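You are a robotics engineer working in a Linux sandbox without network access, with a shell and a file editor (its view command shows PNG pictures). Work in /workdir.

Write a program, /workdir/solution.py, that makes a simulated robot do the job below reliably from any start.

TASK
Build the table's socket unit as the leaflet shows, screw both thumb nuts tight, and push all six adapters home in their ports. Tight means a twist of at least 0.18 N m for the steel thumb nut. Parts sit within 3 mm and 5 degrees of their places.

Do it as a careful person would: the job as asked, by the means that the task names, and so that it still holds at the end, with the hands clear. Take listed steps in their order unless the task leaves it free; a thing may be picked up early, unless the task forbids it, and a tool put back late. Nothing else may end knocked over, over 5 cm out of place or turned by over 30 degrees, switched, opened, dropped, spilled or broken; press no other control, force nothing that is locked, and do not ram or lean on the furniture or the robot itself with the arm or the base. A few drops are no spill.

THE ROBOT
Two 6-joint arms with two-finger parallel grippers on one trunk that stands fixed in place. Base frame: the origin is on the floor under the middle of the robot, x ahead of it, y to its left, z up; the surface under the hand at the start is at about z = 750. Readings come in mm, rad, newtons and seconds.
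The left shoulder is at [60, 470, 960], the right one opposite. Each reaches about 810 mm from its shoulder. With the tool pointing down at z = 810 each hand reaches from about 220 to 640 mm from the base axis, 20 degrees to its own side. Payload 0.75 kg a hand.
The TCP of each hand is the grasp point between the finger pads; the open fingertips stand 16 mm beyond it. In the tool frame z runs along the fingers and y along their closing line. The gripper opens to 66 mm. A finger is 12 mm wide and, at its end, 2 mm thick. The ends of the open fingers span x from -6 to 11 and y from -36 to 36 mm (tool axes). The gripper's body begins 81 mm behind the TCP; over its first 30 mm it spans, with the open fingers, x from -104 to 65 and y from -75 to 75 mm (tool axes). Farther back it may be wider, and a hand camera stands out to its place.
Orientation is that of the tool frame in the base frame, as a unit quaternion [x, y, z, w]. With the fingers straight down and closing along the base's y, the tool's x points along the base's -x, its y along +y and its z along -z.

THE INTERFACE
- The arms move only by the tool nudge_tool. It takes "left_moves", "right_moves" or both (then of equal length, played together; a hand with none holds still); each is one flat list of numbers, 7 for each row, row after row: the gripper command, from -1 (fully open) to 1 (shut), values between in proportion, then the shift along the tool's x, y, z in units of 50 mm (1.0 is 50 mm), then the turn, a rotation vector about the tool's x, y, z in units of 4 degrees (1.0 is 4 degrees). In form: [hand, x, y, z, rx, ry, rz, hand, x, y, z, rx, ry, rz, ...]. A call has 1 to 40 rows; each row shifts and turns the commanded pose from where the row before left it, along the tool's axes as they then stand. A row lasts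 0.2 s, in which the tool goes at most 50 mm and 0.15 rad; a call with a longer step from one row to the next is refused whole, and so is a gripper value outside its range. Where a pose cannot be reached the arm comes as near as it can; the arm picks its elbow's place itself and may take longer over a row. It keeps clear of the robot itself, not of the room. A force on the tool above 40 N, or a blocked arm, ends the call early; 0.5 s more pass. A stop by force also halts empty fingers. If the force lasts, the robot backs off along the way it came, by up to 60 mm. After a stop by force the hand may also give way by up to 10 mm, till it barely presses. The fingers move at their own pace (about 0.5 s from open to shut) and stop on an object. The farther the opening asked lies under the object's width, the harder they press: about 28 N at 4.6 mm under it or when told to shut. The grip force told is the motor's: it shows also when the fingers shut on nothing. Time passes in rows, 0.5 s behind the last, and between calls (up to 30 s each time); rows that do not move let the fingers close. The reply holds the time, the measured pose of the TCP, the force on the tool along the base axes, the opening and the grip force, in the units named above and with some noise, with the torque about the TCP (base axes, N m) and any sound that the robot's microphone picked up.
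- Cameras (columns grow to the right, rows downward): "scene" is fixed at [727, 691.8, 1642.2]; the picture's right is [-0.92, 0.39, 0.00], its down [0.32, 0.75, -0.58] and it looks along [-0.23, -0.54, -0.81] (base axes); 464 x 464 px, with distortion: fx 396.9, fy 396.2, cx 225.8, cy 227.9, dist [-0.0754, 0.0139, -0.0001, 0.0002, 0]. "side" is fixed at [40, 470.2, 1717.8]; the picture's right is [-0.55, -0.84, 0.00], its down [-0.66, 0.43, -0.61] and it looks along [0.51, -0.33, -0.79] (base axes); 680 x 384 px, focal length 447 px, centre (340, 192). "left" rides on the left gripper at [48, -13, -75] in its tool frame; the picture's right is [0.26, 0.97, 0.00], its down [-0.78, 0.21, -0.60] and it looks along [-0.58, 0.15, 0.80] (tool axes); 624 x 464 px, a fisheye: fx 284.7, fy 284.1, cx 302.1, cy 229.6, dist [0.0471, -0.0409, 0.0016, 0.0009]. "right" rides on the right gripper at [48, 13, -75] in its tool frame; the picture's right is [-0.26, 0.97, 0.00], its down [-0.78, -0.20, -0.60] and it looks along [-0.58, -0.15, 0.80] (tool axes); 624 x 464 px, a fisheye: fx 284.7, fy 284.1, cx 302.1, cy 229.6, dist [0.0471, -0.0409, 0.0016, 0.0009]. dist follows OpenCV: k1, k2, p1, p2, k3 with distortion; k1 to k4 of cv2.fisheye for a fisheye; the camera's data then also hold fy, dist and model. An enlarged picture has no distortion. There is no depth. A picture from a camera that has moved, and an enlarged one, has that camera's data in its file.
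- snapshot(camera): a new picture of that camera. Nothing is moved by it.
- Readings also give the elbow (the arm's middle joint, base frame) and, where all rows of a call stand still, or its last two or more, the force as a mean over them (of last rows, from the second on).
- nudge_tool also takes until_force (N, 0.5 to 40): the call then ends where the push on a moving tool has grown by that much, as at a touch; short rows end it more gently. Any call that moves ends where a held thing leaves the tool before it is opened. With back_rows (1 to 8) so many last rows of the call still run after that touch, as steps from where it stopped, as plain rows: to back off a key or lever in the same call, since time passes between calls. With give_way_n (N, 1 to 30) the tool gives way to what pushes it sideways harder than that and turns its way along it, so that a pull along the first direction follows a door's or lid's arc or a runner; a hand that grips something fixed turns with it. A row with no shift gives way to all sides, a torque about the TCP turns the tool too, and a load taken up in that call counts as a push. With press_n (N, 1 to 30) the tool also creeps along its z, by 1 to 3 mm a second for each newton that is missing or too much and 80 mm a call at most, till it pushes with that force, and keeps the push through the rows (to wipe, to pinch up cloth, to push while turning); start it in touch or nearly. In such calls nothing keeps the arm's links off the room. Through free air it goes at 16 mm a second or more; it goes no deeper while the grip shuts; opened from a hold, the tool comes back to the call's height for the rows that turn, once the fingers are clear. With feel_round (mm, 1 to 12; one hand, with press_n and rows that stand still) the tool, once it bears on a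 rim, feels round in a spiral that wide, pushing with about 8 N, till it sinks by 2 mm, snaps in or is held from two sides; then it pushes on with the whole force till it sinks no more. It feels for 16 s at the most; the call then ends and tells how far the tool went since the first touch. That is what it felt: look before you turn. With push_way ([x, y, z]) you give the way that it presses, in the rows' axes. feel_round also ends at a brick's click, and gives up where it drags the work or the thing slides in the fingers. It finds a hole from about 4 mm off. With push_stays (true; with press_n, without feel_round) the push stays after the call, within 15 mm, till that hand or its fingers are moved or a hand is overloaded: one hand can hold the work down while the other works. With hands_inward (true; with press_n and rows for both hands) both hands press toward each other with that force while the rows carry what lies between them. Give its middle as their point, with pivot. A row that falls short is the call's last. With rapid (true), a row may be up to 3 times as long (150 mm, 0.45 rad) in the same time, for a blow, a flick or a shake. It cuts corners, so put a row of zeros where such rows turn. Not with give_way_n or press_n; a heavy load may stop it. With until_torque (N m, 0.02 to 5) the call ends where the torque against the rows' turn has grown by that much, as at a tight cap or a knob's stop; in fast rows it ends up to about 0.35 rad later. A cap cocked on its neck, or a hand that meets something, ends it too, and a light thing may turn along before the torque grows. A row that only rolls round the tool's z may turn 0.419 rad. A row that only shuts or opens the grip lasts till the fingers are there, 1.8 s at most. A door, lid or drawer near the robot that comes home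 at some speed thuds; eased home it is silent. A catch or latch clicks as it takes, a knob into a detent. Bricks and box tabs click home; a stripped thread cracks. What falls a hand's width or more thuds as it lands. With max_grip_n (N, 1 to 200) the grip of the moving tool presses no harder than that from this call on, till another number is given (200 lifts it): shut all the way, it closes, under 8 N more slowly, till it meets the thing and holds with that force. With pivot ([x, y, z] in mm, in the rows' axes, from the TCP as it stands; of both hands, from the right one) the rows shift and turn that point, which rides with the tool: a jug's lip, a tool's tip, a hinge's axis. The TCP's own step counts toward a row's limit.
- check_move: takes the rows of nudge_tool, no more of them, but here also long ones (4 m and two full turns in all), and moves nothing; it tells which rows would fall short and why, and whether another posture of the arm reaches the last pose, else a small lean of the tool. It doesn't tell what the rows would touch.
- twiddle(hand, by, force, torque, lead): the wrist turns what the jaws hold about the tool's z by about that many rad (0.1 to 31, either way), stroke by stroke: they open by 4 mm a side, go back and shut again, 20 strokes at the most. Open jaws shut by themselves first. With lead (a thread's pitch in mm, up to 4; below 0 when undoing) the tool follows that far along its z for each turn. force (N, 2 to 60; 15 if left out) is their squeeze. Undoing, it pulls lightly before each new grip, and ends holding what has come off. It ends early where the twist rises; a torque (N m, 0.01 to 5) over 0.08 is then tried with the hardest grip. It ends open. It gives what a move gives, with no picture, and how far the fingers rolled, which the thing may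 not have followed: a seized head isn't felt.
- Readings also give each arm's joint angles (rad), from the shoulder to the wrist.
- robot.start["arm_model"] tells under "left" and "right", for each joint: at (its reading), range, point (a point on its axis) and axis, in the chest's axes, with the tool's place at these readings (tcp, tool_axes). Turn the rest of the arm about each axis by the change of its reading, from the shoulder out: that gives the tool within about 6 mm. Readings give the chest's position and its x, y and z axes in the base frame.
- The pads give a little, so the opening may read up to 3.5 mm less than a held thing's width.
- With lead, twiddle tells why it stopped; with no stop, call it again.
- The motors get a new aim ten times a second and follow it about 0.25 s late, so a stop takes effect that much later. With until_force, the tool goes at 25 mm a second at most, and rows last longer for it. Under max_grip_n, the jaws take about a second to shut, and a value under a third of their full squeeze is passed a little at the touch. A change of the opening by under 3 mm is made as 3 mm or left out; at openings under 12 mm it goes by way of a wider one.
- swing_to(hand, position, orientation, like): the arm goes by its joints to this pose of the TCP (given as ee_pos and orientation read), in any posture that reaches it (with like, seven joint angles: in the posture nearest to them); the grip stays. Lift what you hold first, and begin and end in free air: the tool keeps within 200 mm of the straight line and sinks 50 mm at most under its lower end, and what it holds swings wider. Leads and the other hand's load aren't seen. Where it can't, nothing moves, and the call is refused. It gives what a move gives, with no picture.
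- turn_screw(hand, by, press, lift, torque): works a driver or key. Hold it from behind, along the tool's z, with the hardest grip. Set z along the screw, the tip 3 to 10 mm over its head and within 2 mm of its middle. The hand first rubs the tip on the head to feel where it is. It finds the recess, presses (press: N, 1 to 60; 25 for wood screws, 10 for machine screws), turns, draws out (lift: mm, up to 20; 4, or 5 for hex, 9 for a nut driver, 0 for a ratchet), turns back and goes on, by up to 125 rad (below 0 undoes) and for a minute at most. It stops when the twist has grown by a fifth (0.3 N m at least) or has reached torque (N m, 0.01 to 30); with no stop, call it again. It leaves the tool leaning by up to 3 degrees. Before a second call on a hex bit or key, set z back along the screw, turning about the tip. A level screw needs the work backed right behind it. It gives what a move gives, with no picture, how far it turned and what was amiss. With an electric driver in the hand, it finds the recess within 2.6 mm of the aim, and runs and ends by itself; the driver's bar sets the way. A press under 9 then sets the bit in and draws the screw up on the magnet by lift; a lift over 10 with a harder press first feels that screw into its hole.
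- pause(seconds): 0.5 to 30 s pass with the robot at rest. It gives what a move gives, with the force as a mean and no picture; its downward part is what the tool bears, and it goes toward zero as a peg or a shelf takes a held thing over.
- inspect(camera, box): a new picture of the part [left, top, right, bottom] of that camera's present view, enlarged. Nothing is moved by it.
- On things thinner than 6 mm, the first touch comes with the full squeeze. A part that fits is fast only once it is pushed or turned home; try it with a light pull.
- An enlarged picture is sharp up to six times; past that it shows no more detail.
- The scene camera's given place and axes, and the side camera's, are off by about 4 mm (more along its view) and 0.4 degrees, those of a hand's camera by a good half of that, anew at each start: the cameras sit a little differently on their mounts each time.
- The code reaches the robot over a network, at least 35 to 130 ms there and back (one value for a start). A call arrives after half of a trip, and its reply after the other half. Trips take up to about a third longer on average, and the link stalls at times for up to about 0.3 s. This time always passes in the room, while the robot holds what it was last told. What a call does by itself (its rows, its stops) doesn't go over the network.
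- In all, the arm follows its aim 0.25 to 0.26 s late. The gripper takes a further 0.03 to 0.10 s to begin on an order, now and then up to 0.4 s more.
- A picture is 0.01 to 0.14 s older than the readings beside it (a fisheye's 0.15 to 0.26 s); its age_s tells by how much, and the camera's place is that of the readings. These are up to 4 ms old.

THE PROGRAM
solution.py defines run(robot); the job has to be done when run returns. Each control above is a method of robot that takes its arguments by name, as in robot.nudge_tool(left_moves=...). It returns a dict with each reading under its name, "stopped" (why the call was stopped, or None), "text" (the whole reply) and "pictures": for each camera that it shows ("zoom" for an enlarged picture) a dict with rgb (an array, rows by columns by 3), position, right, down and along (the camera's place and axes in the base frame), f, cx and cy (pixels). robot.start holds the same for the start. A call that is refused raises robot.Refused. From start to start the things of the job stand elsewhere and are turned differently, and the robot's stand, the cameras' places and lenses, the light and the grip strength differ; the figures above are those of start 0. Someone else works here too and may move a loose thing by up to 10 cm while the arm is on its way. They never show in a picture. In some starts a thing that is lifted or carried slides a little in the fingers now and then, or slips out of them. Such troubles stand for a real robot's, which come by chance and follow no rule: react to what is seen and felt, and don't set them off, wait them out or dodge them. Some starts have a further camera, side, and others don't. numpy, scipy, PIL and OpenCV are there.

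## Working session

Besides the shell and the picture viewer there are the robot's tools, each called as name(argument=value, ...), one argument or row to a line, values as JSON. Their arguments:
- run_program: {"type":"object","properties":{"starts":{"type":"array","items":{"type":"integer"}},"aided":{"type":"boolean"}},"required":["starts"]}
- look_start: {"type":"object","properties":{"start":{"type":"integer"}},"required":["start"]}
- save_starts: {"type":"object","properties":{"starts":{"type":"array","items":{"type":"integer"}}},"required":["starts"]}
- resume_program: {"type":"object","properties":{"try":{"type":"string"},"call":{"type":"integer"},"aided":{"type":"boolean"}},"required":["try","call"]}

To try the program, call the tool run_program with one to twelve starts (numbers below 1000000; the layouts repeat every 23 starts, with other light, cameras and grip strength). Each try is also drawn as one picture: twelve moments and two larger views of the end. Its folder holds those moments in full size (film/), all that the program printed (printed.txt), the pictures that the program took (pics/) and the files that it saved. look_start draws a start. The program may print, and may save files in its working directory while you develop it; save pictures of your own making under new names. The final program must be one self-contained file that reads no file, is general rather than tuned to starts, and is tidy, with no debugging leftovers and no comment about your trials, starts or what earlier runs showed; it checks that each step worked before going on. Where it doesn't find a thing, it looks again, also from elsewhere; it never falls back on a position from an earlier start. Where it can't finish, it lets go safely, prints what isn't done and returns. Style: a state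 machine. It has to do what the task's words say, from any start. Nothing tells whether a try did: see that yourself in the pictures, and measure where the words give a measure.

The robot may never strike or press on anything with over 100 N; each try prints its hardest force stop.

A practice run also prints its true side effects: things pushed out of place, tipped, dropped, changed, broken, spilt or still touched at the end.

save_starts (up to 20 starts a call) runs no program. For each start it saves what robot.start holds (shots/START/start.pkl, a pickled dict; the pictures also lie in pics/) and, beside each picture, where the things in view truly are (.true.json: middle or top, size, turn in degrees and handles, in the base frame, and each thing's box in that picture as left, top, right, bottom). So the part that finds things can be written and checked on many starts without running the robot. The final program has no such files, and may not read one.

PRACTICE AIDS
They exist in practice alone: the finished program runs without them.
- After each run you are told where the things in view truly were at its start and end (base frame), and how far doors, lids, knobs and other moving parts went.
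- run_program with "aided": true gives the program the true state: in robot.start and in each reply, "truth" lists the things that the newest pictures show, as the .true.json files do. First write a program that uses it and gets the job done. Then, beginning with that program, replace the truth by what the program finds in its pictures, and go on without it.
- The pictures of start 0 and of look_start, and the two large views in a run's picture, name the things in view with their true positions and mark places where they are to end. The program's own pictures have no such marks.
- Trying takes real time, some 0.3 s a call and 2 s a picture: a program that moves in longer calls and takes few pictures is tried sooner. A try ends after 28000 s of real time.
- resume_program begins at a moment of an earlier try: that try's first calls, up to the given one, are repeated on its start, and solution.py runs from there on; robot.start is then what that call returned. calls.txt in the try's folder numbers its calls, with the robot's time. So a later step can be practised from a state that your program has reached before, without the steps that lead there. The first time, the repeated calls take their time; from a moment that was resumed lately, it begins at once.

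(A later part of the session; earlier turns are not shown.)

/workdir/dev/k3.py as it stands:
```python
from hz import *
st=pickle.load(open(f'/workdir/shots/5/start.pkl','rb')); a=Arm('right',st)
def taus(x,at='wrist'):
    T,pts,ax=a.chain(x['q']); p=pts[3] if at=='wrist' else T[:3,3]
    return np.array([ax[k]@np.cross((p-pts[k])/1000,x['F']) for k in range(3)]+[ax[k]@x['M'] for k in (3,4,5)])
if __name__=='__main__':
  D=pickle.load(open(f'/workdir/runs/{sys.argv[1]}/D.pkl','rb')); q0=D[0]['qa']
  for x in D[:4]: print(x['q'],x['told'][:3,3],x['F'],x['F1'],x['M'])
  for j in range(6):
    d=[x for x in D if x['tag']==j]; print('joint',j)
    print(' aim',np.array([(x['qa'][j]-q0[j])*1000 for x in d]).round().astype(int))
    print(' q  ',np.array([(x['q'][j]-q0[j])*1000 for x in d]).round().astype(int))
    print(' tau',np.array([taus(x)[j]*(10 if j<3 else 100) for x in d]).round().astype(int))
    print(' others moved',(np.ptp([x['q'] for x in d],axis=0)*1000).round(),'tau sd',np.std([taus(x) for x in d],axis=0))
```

```bash
cd /workdir/dev; python3 - <<'E'
from k3 import *
D=pickle.load(open(f'/workdir/runs/017_start17/D.pkl','rb')); q0=D[0]['qa']
for tag in('pause','zero','swing','swing5','row5','sw2','sw4'):
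  d=[x for x in D if x['tag']==tag]; print(tag,'dt %.2f'%((d[-1]['t']-d[0]['t'])/(len(d)-1)))
  if tag in('sw2','sw4'): print('   aim',np.array([(x['qa']-q0)[int(tag[2])]*1000 for x in d]).round().astype(int))
  for j in(1,2,4):
    print(j,' q  ',np.array([(x['q'][j]-q0[j])*1000 for x in d]).round().astype(int))
    print(j,' tau',np.array([taus(x)[j]*(10 if j<3 else 100) for x in d]).round().astype(int))
E
```

```text
pause dt 1.63
1  q   [ 8  9  9  9  9 11 11 11 11 13]
1  tau [-21 -20 -18 -19 -17 -18 -17 -15 -15 -14]
2  q   [14 13 11  9  9  9  7  7  7  7]
2  tau [ 8 10 10  7  7  5  4  4  3  3]
4  q   [4 4 4 4 4 4 4 4 4 4]
4  tau [8 8 3 6 5 3 0 4 4 2]
zero dt 1.05
1  q   [13 13 13 13 13 13 13 15 15 15 15 15]
1  tau [-15 -11 -11 -12 -10  -8 -11 -10  -9  -8  -9  -9]
2  q   [6 6 6 6 6 6 6 4 4 4 4 4]
2  tau [2 5 4 3 4 4 2 2 2 2 2 2]
4  q   [4 4 4 4 4 4 4 4 4 4 4 4]
4  tau [-13 -13 -10 -13  -6  -9  -8  -7  -9  -8  -8  -5]
swing dt 0.85
1  q   [15 15 15 15 15 15 15 16 16 16 16 16]
1  tau [-13  -7  -9 -13 -11  -5 -12  -7  -9 -11  -6 -12]
2  q   [4 4 4 4 4 4 4 4 4 4 4 4]
2  tau [ 1  3  3  0  0  4 -1  3  1 -1  3 -1]
4  q   [4 4 4 4 4 4 4 4 4 4 4 4]
4  tau [-4 -3  0 -2  2 -2  4 -2 -3 -1  0  1]
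swing5 dt 0.85
1  q   [16 16 16 16 16 16 16 18 18 18 18 18]
1  tau [ -9  -5  -9  -8 -11  -7 -10  -6 -12 -11 -10  -9]
2  q   [2 2 2 2 2 2 2 0 0 0 0 0]
2  tau [ 1  6  4  5 11 11 11  5 10 10 -3 -2]
4  q   [4 4 4 4 6 6 6 6 8 8 8 8]
4  tau [  1 -16 -14 -11 -31 -35 -29 -13 -33 -33  16  18]
row5 dt 1.25
1  q   [18 18 18 18 18 18 18 18 18 18 20 20]
1  tau [-7 -9 -8 -6 -9 -8 -7 -5 -4 -6 -7 -5]
2  q   [0 0 0 0 0 0 0 0 0 0 0 0]
2  tau [-2 -3 -3 -1 -3 -2 -2 -1 -1 -1 -2 -1]
4  q   [8 8 8 8 8 8 8 8 8 8 8 8]
4  tau [16 12 14 12 13 10  9  9  7  7  8  6]
sw2 dt 0.84
   aim [  3   6   9  12  15  18  15  12   9   6   3   0  -3  -6  -9 -12 -15 -18 -15 -12  -9  -6  -3   0]
1  q   [20 20 20 20 20 20 20 20 20 20 20 20 20 20 20 20 20 20 20 20 20 20 20 20]
1  tau [ -4   2  -2  -5  -6  -1  -8  -1  -9   3  -6  -4  -6   1  -9 -10   2  -2  -9   5  -4  -5   1  -6]
2  q   [  0  11  16  14  14  23  23  21  16  16   9   9   2   0  -6  -8  -8 -17 -17 -13 -13 -12   0   2]
2  tau [-11 -13 -16  13  -5 -14  12  16   2   4  13   9   7  16  12   5  15   8  -7  -2  -8 -13 -13   9]
4  q   [ 6  1 -5  6  6  2  1  4  6  4  4  4  6  6  9  9  9 11  8  4  6  6  1  6]
4  tau [ 35  37  35 -29  19  32 -34 -34  24  35 -27 -12  -1 -25 -20   8 -18  26  35 -13  -4  30  32 -37]
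sw4 dt 0.85
   aim [  3   6   9  12  15  12   9   6   3   0  -3  -6  -9 -12 -15 -12  -9  -6  -3   0]
1  q   [20 20 20 20 20 20 20 20 20 20 20 20 20 20 20 20 20 20 20 20]
1  tau [  1   2   3  -2   2   6  -7  -6 -10   3   7  -7  -1  -2  -4  -9  -2   4   1  -4]
2  q   [ 0  7  7  7  7  7  2  0  0  2  2 -1 -1  0  0  0  0  6  6  6]
2  tau [  4 -12  -9  14  -1   2  14   5   1 -11   1  15   5  -7  -7  -9 -12  10  -2  -4]
4  q   [ 6  4  4 13 13 13 16 16 16  4  4  4  2 -5 -5 -5 -6 -3 -1 -1]
4  tau [-18  29  27 -37  -5   0 -32  17  29  34  12 -34  -4  38  31  32  32 -34  -1  -2]
```

```bash
cd /workdir/dev; python3 - <<'E'
from k3 import *
D=pickle.load(open(f'/workdir/runs/017_start17/D.pkl','rb')); q0=D[0]['qa']
for tag in('swing5','row5'):
  d=[x for x in D if x['tag']==tag]; print(tag,np.array([(x['q'][5]-q0[5])*1000 for x in d]).round().astype(int),np.array([taus(x)[5]*100 for x in d]).round())
np.set_printoptions(precision=4)
for run in('016_start17','017_start17'):
  L=pickle.load(open(f'/workdir/runs/{run}/log.pkl','rb')); k=0
  for n,name,kw,r in L:
    m=np.reshape(kw.get('right_moves',[]),(-1,7))
    if len(m)==3 and abs(m[0,6])>0.01 and np.abs(m[0,1:6]).max()<1e-3 and k<12: k+=1; print(run,n,m[0],r['right_ee_pos'],r['right_joint angles'],r['right_elbow'],r['time_s'])
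E
```

```text
swing5 [-1  6  6 13  7  7  7 14  9  9  9  9] [ 1. -2. -2. -1.  5.  7.  5. -2.  8.  7.  7.  3.]
row5 [9 9 9 9 9 9 9 9 9 9 9 9] [4. 3. 5. 8. 4. 6. 3. 6. 3. 4. 3. 3.]
016_start17 117 [ 1.      0.      0.      0.     -0.     -0.      0.0573] [501.4, -30.9, 878.7] [0.656, 0.841, 0.0, 0.942, 0.468, 1.066, -1.087] [269.1, -308.9, 1115.0] 148.8
016_start17 118 [1.     0.     0.     0.     0.     0.     0.0573] [501.5, -30.8, 878.9] [0.656, 0.841, 0.0, 0.942, 0.468, 1.066, -1.087] [269.1, -308.9, 1115.0] 150.0
016_start17 119 [ 1.      0.      0.      0.     -0.     -0.      0.0573] [501.1, -30.9, 878.9] [0.656, 0.841, 0.0, 0.942, 0.468, 1.07, -1.077] [269.1, -308.9, 1115.0] 151.3
016_start17 120 [ 1.      0.      0.      0.      0.      0.     -0.0573] [501.2, -30.9, 879.0] [0.656, 0.841, 0.0, 0.941, 0.468, 1.07, -1.077] [269.1, -308.9, 1115.0] 152.5
016_start17 121 [ 1.      0.      0.      0.     -0.     -0.     -0.0573] [501.6, -30.4, 880.3] [0.656, 0.841, 0.0, 0.937, 0.468, 1.072, -1.077] [269.1, -308.9, 1115.0] 153.8
016_start17 122 [ 1.      0.      0.      0.      0.      0.     -0.0573] [501.4, -30.1, 882.5] [0.656, 0.843, 0.0, 0.93, 0.468, 1.08, -1.08] [269.1, -308.9, 1115.0] 155.0
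016_start17 123 [ 1.      0.      0.      0.     -0.     -0.     -0.0573] [501.5, -30.0, 882.6] [0.656, 0.843, 0.0, 0.929, 0.468, 1.08, -1.08] [269.1, -308.9, 1115.0] 156.2
016_start17 124 [ 1.      0.      0.      0.      0.      0.     -0.0573] [502.3, -30.2, 879.8] [0.656, 0.843, 0.0, 0.939, 0.468, 1.066, -1.098] [269.1, -308.9, 1115.0] 157.5
016_start17 125 [ 1.      0.      0.      0.      0.     -0.     -0.0573] [502.2, -30.2, 879.6] [0.656, 0.843, 0.0, 0.939, 0.468, 1.066, -1.098] [269.1, -308.9, 1115.0] 158.7
016_start17 126 [ 1.      0.      0.      0.     -0.      0.      0.0573] [501.8, -30.5, 879.0] [0.656, 0.843, 0.0, 0.941, 0.468, 1.065, -1.098] [269.1, -308.9, 1115.0] 159.9
016_start17 127 [ 1.      0.      0.      0.     -0.     -0.      0.0573] [501.5, -30.7, 878.9] [0.656, 0.843, 0.0, 0.942, 0.468, 1.066, -1.087] [269.1, -308.9, 1115.0] 161.2
016_start17 128 [1.     0.     0.     0.     0.     0.     0.0573] [501.5, -30.6, 878.9] [0.656, 0.843, 0.0, 0.941, 0.468, 1.066, -1.086] [269.1, -308.9, 1115.0] 162.4
017_start17 51 [ 1.      0.      0.      0.     -0.      0.     -0.1719] [501.8, -29.9, 880.6] [0.656, 0.843, 0.0, 0.935, 0.464, 1.072, -1.077] [269.0, -309.1, 1114.8] 58.5
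017_start17 52 [ 1.      0.      0.      0.     -0.     -0.      0.0573] [501.8, -29.9, 880.5] [0.656, 0.843, 0.0, 0.935, 0.464, 1.072, -1.077] [269.0, -309.1, 1114.8] 59.8
017_start17 53 [1.     0.     0.     0.     0.     0.     0.0573] [501.8, -29.9, 880.4] [0.656, 0.843, 0.0, 0.935, 0.464, 1.072, -1.077] [269.0, -309.1, 1114.8] 61.0
017_start17 54 [ 1.      0.      0.      0.     -0.     -0.      0.0573] [501.8, -29.9, 880.3] [0.656, 0.843, 0.0, 0.935, 0.464, 1.072, -1.077] [269.0, -309.1, 1114.8] 62.3
017_start17 55 [ 1.      0.      0.      0.     -0.      0.     -0.1719] [501.8, -29.9, 880.2] [0.656, 0.843, 0.0, 0.935, 0.464, 1.072, -1.077] [269.0, -309.1, 1114.8] 63.5
017_start17 56 [ 1.      0.      0.      0.     -0.     -0.      0.0573] [501.7, -30.0, 879.9] [0.656, 0.843, 0.0, 0.935, 0.464, 1.072, -1.077] [269.0, -309.1, 1114.8] 64.8
017_start17 57 [1.     0.     0.     0.     0.     0.     0.0573] [501.7, -30.0, 879.9] [0.656, 0.843, 0.0, 0.935, 0.464, 1.072, -1.077] [269.0, -309.1, 1114.8] 66.0
017_start17 58 [ 1.      0.      0.      0.     -0.     -0.      0.0573] [501.7, -30.0, 879.8] [0.656, 0.843, 0.0, 0.935, 0.464, 1.072, -1.077] [269.0, -309.1, 1114.8] 67.2
017_start17 59 [ 1.      0.      0.      0.     -0.      0.     -0.1719] [501.7, -30.0, 879.7] [0.656, 0.843, 0.0, 0.935, 0.464, 1.072, -1.077] [269.0, -309.1, 1114.8] 68.5
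017_start17 60 [ 1.      0.      0.      0.     -0.     -0.      0.0573] [501.7, -30.0, 879.6] [0.656, 0.843, 0.0, 0.935, 0.464, 1.072, -1.077] [269.0, -309.1, 1114.8] 69.7
017_start17 61 [1.     0.     0.     0.     0.     0.     0.0573] [501.7, -30.0, 879.6] [0.658, 0.845, 0.0, 0.935, 0.464, 1.072, -1.077] [269.0, -309.1, 1114.8] 71.0
017_start17 62 [ 1.      0.      0.      0.     -0.     -0.      0.0573] [501.7, -30.0, 879.5] [0.658, 0.845, 0.0, 0.935, 0.464, 1.072, -1.077] [269.0, -309.1, 1114.8] 72.2
```

```bash
cd /workdir && wc -l src/*.py dev/*.py
```

```text
    10 src/00_head.py
   115 src/10_geometry.py
   240 src/20_shapes.py
   240 src/30_vision.py
    95 src/35_search.py
   353 src/40_arm.py
   133 src/50_room.py
    66 src/55_things.py
    83 src/60_plan.py
   107 src/70_bench.py
    60 dev/ba.py
    11 dev/c1.py
    77 dev/dl.py
    30 dev/dv.py
    42 dev/ex.py
    43 dev/g1.py
    43 dev/g2.py
    16 dev/h1.py
    15 dev/h2.py
   105 dev/hz.py
    31 dev/k1.py
    15 dev/k2.py
    14 dev/k3.py
    22 dev/m1.py
    37 dev/m2.py
    27 dev/m3.py
    39 dev/meas.py
    29 dev/mock.py
    12 dev/p1.py
    11 dev/s1.py
     7 dev/show.py
  1460 dev/sol.py
    10 dev/sp.py
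    20 dev/t1.py
    40 dev/t2.py
    39 dev/t3.py
    12 dev/t4.py
     3 dev/t5.py
    18 dev/t6.py
    14 dev/t7.py
    40 dev/world.py
  3784 total
```

```bash
cd /workdir && cat src/00_head.py src/10_geometry.py src/20_shapes.py
```

```text
"""Builds the table socket unit."""
import itertools
from collections import namedtuple

import cv2
import numpy as np
from numpy.lib.stride_tricks import sliding_window_view
from scipy.optimize import least_squares
from scipy.spatial import ConvexHull
from scipy.spatial.transform import Rotation
# ---------------------------------------------------------------- geometry

X, Y, Z = np.eye(3)
rad = np.radians


def rot(vector):
    return cv2.Rodrigues(np.asarray(vector, float))[0]


def rotvec(matrix):
    return Rotation.from_matrix(matrix[:3, :3]).as_rotvec()


def frame(rotation=None, origin=(0, 0, 0)):
    pose = np.eye(4)
    if rotation is not None:
        pose[:3, :3] = rotation
    pose[:3, 3] = origin
    return pose


def shift(x=0.0, y=0.0, z=0.0):
    return frame(None, (x, y, z))


def turn(axis, angle):
    return frame(rot(np.asarray(axis) * angle))


def inverse(pose):
    return frame(pose[:3, :3].T, -pose[:3, :3].T @ pose[:3, 3])


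def apply(pose, points):
    return np.asarray(points, float) @ pose[:3, :3].T + pose[:3, 3]


def moved(pose, step):
    """The pose carried along a step given in the outer axes."""
    return shift(*step) @ pose


def unit(vector):
    return vector / (np.linalg.norm(vector, axis=-1, keepdims=True) + 1e-12)


def norm(vector):
    return float(np.linalg.norm(vector))


def wrap(angle):
    return (angle + np.pi) % (2 * np.pi) - np.pi


def heading(vector):
    return np.arctan2(vector[1], vector[0])


def angle_between(a, b):
    return float(np.arccos(np.clip(unit(a) @ unit(b), -1, 1)))


def small_move(twist):
    """The pose change for six numbers: a rotation vector, then a shift."""
    return frame(rot(twist[:3]), twist[3:])


def twist_of(pose):
    return np.r_[rotvec(pose), pose[:3, 3]]


def adjoint(pose):
    """Carries twists from the pose's own axes into the outer ones."""
    rotation, (x, y, z) = pose[:3, :3], pose[:3, 3]
    out = np.zeros((6, 6))
    out[:3, :3] = out[3:, 3:] = rotation
    out[3:, :3] = np.array([[0, -z, y], [z, 0, -x], [-y, x, 0]]) @ rotation
    return out


def spread(pose, degrees, mm):
    """Covariance, in the outer axes, of an error about and along a pose's own axes."""
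    columns = adjoint(pose) * np.r_[rad(degrees) * np.ones(3), mm * np.ones(3)]
    return columns @ columns.T


def carried(pose, covariance):
    columns = adjoint(pose)
    return columns @ covariance @ columns.T


def between(a, b, part):
    """The pose that lies this part of the way from a to b."""
    step = inverse(a) @ b
    return a @ frame(rot(rotvec(step) * part), step[:3, 3] * part)


def box_corners(low, high):
    return np.array(list(itertools.product(*zip(low, high))), float)


def hull_planes(points, margin=0.0):
    """Rows (normal, offset) of the convex hull; inside, normal . x + offset < 0."""
    planes = np.unique(np.round(ConvexHull(points).equations, 5), axis=0)
    planes[:, 3] -= margin
    return planes


def box_planes(low, high):
    return np.r_[np.c_[-np.eye(3), low], np.c_[np.eye(3), -np.asarray(high, float)]]


def planes_in(pose, planes):
    return planes @ inverse(pose)
# ---------------------------------------------------------------- shapes of the things

HUES = {"red": 358, "orange": 24, "yellow": 48, "green": 128, "blue": 218}
TINTS = ["any", "dark", "light", *HUES]
WAYS = np.array([(np.cos(angle), np.sin(angle)) for angle in np.arange(16) * np.pi / 8])


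class Shape:
    """A thing as the cameras see it: points along its edges, and the solids that hide them."""

    def __init__(self, spacing):
        self.spacing = spacing
        self.solids = []
        self.boxes = []
        self._rows, self._corners = [], []

    def _add(self, point, along, face_a, face_b, radius, flat, tint):
        self._rows.append(np.r_[point, unit(along), face_a, face_b, radius, flat, TINTS.index(tint)])

    def edge(self, a, b, face_a, face_b, tint="any", radius=0.0, flat=False, trim=0.0):
        """An edge between two faces. A flat one is the border of a mark: face_b points out of it."""
        a, b = np.array(a, float), np.array(b, float)
        a, b = a + trim * unit(b - a), b - trim * unit(b - a)
        count = max(2, round(norm(b - a) / self.spacing))
        for k in range(count):
            self._add(a + (b - a) * (k + 0.5) / count, b - a, face_a, face_b, radius, flat, tint)

    def mark(self, x, y, half_x, half_y, z, tint="any", trim=0.3):
        """A rectangle on a face that looks up."""
        for side in (-1, 1):
            self.edge((x - half_x, y + side * half_y, z), (x + half_x, y + side * half_y, z),
                      Z, side * Y, tint, flat=True, trim=trim)
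            self.edge((x + side * half_x, y - half_y, z), (x + side * half_x, y + half_y, z),
                      Z, side * X, tint, flat=True, trim=trim)

    def ring(self, x, y, z, radius, tint="any", count=12, face=Z, flat=True):
        for angle in np.arange(count) * 2 * np.pi / count:
            out = np.array([np.cos(angle), np.sin(angle), 0])
            self._add(np.array([x, y, z]) + radius * out, np.cross(Z, out), face, out, 0, flat, tint)

    def rod(self, x, y, z0, z1, radius, tint="any", solid=True):
        """The two outlines of an upright cylinder."""
        for side in (-1, 1):
            self.edge((x, y, z0), (x, y, z1), 0 * Z, 0 * Z, tint, radius=side * radius)
        if solid:
            self.solid((x - 0.7 * radius, y - 0.7 * radius, z0), (x + 0.7 * radius, y + 0.7 * radius, z1))

    def band(self, width, depth, z0, z1, radius, tint):
        """A stripe round an upright box of that tint."""
        x, y = width / 2, depth / 2
        for (z, out), side in itertools.product(((z0, Z), (z1, -Z)), (-1, 1)):
            self.edge((radius - x, side * y, z), (x - radius, side * y, z), side * Y, out, tint, flat=True)
            self.edge((side * x, radius - y, z), (side * x, y - radius, z), side * X, out, tint, flat=True)

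    def solid(self, low, high):
        self.solids.append(box_planes(np.add(low, 0.05), np.subtract(high, 0.05)))

    def block(self, low, high, tint="any", radius=0.0, foot=True):
        """A box whose edges are rounded by radius."""
        limits = np.array([np.add(low, radius), np.subtract(high, radius)], float)
        for along in range(3):
            first, second = (along + 1) % 3, (along + 2) % 3
            for i, j in itertools.product((0, 1), repeat=2):
                face_a, face_b = np.eye(3)[first] * (2 * i - 1), np.eye(3)[second] * (2 * j - 1)
                if foot or min(face_a[2], face_b[2]) >= 0:
                    ends = limits.copy()
                    ends[:, first], ends[:, second] = limits[i, first], limits[j, second]
                    self.edge(ends[0], ends[1], face_a, face_b, tint, radius, trim=0.5)
        for signs in itertools.product((-1, 1), (-1, 1), (-1, 1) if foot else (1,)):
            if radius > 2:
                middle = np.where(np.array(signs) < 0, *limits)
                self._corners.append(np.r_[middle, signs, radius, TINTS.index(tint)])
        self.solid(np.add(low, 0.45 * radius), np.subtract(high, 0.45 * radius))
        self.boxes.append((np.array(low, float), np.array(high, float)))

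    def done(self):
        rows = np.array(self._rows)
        self.points, self.along = rows[:, 0:3], rows[:, 3:6]
        self.face_a, self.face_b = rows[:, 6:9], rows[:, 9:12]
        self.radius, self.flat, self.tint = rows[:, 12], rows[:, 13] > 0, rows[:, 14].astype(int)
        self.corners = np.reshape(self._corners, (-1, 8))
        return self

    def _round_corners(self, eye):
        view = unit(eye - self.corners[:, :3])[:, None]
        first = unit(np.cross(view, (0.3, 0.5, 0.8)))
        out = WAYS[:, :1] * first + WAYS[:, 1:] * np.cross(view, first)
        corner, way = np.nonzero((out * self.corners[:, None, 3:6] > 0).all(2))
        out, rows = out[corner, way], self.corners[corner]
        return (rows[:, :3] + rows[:, 6:7] * out, np.cross(view[corner, 0], out), out, rows[:, 7].astype(int),
                np.zeros(len(rows), bool))

    def seen_from(self, eye):
        """The edges that face an eye: points, their ways, outward ways, tints, and which are creases."""
        view = unit(eye - self.points)
        a, b = (self.face_a * view).sum(1), (self.face_b * view).sum(1)
        rod = ~self.face_a.any(1)
        crease = (a > 0) & (b > 0) & ~self.flat
        keep = np.where(self.flat, a > 0.12, np.maximum(a, b) > 0.03) | rod
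        keep &= ~(crease & (self.radius > 1.0))
        out = np.cross(self.along, view)
        keep &= np.arange(len(keep)) * 0.618 % 1 < 1.15 * np.linalg.norm(out, axis=1)
        out = unit(out)
        lean = np.where(self.flat[:, None], self.face_b, self.face_a + self.face_b)
        out *= np.where(rod, np.sign(self.radius), np.sign((out * lean).sum(1)))[:, None]
        offset = np.where(crease[:, None], unit(lean), out)
        points = self.points + offset * np.abs(self.radius)[:, None]
        rows = points[keep], self.along[keep], out[keep], self.tint[keep], crease[keep]
        return tuple(map(np.concatenate, zip(rows, self._round_corners(eye)))) if len(self.corners) else rows


def hidden(eye, points, solids):
    """Which points have one of the convex solids between them and the eye."""
    out = np.zeros(len(points), bool)
    for planes in solids:
        at_point = points @ planes[:, :3].T + planes[:, 3]
        slope = (planes[:, :3] @ eye + planes[:, 3]) - at_point
        crossing = -at_point / np.where(np.abs(slope) < 1e-9, 1e-9, slope)
        enter = np.where(slope < 0, crossing, 0).max(1)
        leave = np.where(slope < 0, 1, crossing).min(1)
        out |= np.maximum(enter, 0) < np.minimum(leave, 1)
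    return out


# The housing's axes: origin on the table under its middle, x toward the orange bay, z up.
BAYS = {"black": -110.7, "white": -70.8, "red": -21.9, "blue": 18.0, "green": 48.9, "yellow": 79.8,
        "orange": 110.7}
MODULE_WIDTH = {colour: 45.0 if colour in ("white", "red") else 27.0 for colour in BAYS}
RIM, STUD_X, COLLAR_TOP, STUD_TOP = 25.1, 142.9, 37.5, 59.6
LABEL_Y, LABEL_Z = -38.15, 3.6


def housing_shape(bays=True):
    shape = Shape(4.0)
    shape.block((-162.4, -44.8, 0), (162.4, 44.8, 3.3), foot=False)
    shape.block((-153.5, -26.15, 3.3), (153.5, 26.15, RIM), foot=False)
    for colour, x in BAYS.items():
        half = MODULE_WIDTH[colour] / 2
        if bays:
            shape.mark(x, 0, half + 0.7, 23.25, RIM)
        if colour != "black":
            shape.mark(x, LABEL_Y, half - 1.93, 5.1, LABEL_Z, "light" if colour == "white" else colour)
    for x in (-STUD_X, STUD_X):
        shape.rod(x, 0, RIM + 1, COLLAR_TOP, 7.0)
        shape.rod(x, 0, COLLAR_TOP + 4, STUD_TOP - 1, 3.0)
        shape.ring(x, 0, COLLAR_TOP, 7.0)
    return shape.done()


# A module's axes: origin in the middle of its foot, x along the row of bays.
MODULE_DEPTH, SHOULDER, MODULE_TOP, HEAD_DEPTH = 45.0, 30.0, 42.0, 39.0
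PORTS = {"blue": (6.9, 3.5), "green": (8.3, 3.4), "yellow": (7.2, 5.0)}
PIN_X = 9.5


def tint_of(colour):
    return colour if colour in HUES else "any"


def module_shape(colour):
    shape, x, y = Shape(1.5), MODULE_WIDTH[colour] / 2, MODULE_DEPTH / 2
    shape.block((-x, -y, 0), (x, y, SHOULDER), tint_of(colour), 1.8)
    shape.block((2 - x, -HEAD_DEPTH / 2, SHOULDER - 2), (x - 2, HEAD_DEPTH / 2, MODULE_TOP), tint_of(colour), 1.8, False)
    if colour in PORTS:
        shape.mark(0, 0, *PORTS[colour], MODULE_TOP)
    elif colour == "orange":
        shape.ring(0, 0, MODULE_TOP, 2.25, "dark")
    elif colour == "black":
        shape.ring(0, 0, MODULE_TOP + 0.3, 9.1, count=24)
        shape.ring(0, 0, MODULE_TOP + 2.2, 6.9, "red", 24)
    else:
        for side in (-1, 1):
            shape.ring(side * PIN_X, 0, MODULE_TOP, 2.9, "dark", 16)
    return shape.done()


# A plug's axes: origin in the middle of the face that meets the module, z up its body.
Plug = namedtuple("Plug", "width depth height tip")
PLUGS = {"white": Plug(36, 22, 42, 19), "red": Plug(36, 22, 42, 19), "blue": Plug(18, 9, 40, 9),
         "green": Plug(21, 11, 50, 9), "yellow": Plug(19, 17, 40, 13), "orange": Plug(16, 12, 36, 14)}
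CHARGERS = ("white", "red")


def plug_shape(colour):
    shape, (width, depth, height, tip) = Shape(1.3), PLUGS[colour]
    shape.block((-width / 2, -depth / 2, 0), (width / 2, depth / 2, height), tint_of(colour), 3.0)
    shape.band(width + 0.3, depth + 0.3, 0.74 * height - 0.85, 0.74 * height + 0.85, 3.0, tint_of(colour))
    if colour in CHARGERS:
        for side in (-1, 1):
            shape.rod(side * PIN_X, 0, 2.5 - tip, -1, 1.9)
    return shape.done()


# A thumb nut's axes: origin in the middle of its hub's underside, z up through the head.
NUT_RADIUS, NUT_HEIGHT, HUB_RADIUS, HUB_HEIGHT, BORE = 13.0, 16.0, 7.8, 4.5, 3.2


def nut_shape():
    shape = Shape(1.2)
    shape.rod(0, 0, HUB_HEIGHT + 1.5, NUT_HEIGHT - 1.5, NUT_RADIUS - 0.2)
    shape.rod(0, 0, 0.5, HUB_HEIGHT - 0.5, HUB_RADIUS)
    shape.ring(0, 0, NUT_HEIGHT, BORE, "dark", 28)
    shape.ring(0, 0, NUT_HEIGHT - 0.5, NUT_RADIUS - 0.6, count=36, flat=False)
    shape.ring(0, 0, HUB_HEIGHT + 0.5, NUT_RADIUS - 0.6, count=36, face=-Z, flat=False)
    shape.ring(0, 0, 0, HUB_RADIUS, count=20, face=-Z, flat=False)
    shape.boxes.append((np.array([-12.0, -12.0, 0.0]), np.array([12.0, 12.0, NUT_HEIGHT])))
    return shape.done()


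# The hood's axes: like the housing's, with the origin at the level of its lower edges.
HOOD_X, HOOD_Y, HOOD_TOP, HOOD_ROOF, HOOD_WALL = 156.6, 29.5, 20.7, 4.5, 2.3


def hood_shape():
    shape = Shape(3.0)
    shape.block((-HOOD_X, -HOOD_Y, HOOD_TOP - HOOD_ROOF), (HOOD_X, HOOD_Y, HOOD_TOP), foot=False)
    for side in (-1, 1):
        shape.edge((-HOOD_X, side * HOOD_Y, 0), (HOOD_X, side * HOOD_Y, 0), side * Y, -Z, "dark")
        shape.ring(side * STUD_X, 0, HOOD_TOP, 4.0, count=16)
    for colour, x in BAYS.items():
        shape.mark(x, 0, MODULE_WIDTH[colour] / 2 - 1, HEAD_DEPTH / 2 + 1, HOOD_TOP)
    shape.solids = []
    shape.solid((-HOOD_X, -HOOD_Y, 0), (HOOD_X, HOOD_Y, HOOD_TOP))
    shape.boxes = [(np.array([-HOOD_X, -HOOD_Y, 0]), np.array([HOOD_X, HOOD_Y, HOOD_TOP]))]
    return shape.done()


# One finger in the tool's axes, its y counted outward from half the opening.
FINGER_PIECES = [
    [(x, y, z) for xs, ys, z in (((-4.5, 5.5), (0, 2), 16), ((-20, 19), (4.5, 20), -39))
     for x in xs for y in ys],
    [(x, y, z) for xs, ys, z in (((-20, 19), (4.5, 20), -39), ((-24, 28), (5.5, 23), -50),
                                 ((-25, 29), (6, 23), -60), ((-19, 19), (7, 23), -81))
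     for x in xs for y in ys]]
FINGER_SOLIDS = [hull_planes(np.array(piece) * (1, side, 1), 1.5) for side in (-1, 1) for piece in FINGER_PIECES]


def finger_solids(opening):
    sides = (-1, -1, 1, 1)
    return [planes_in(shift(y=side * opening / 2), planes) for side, planes in zip(sides, FINGER_SOLIDS)]
```

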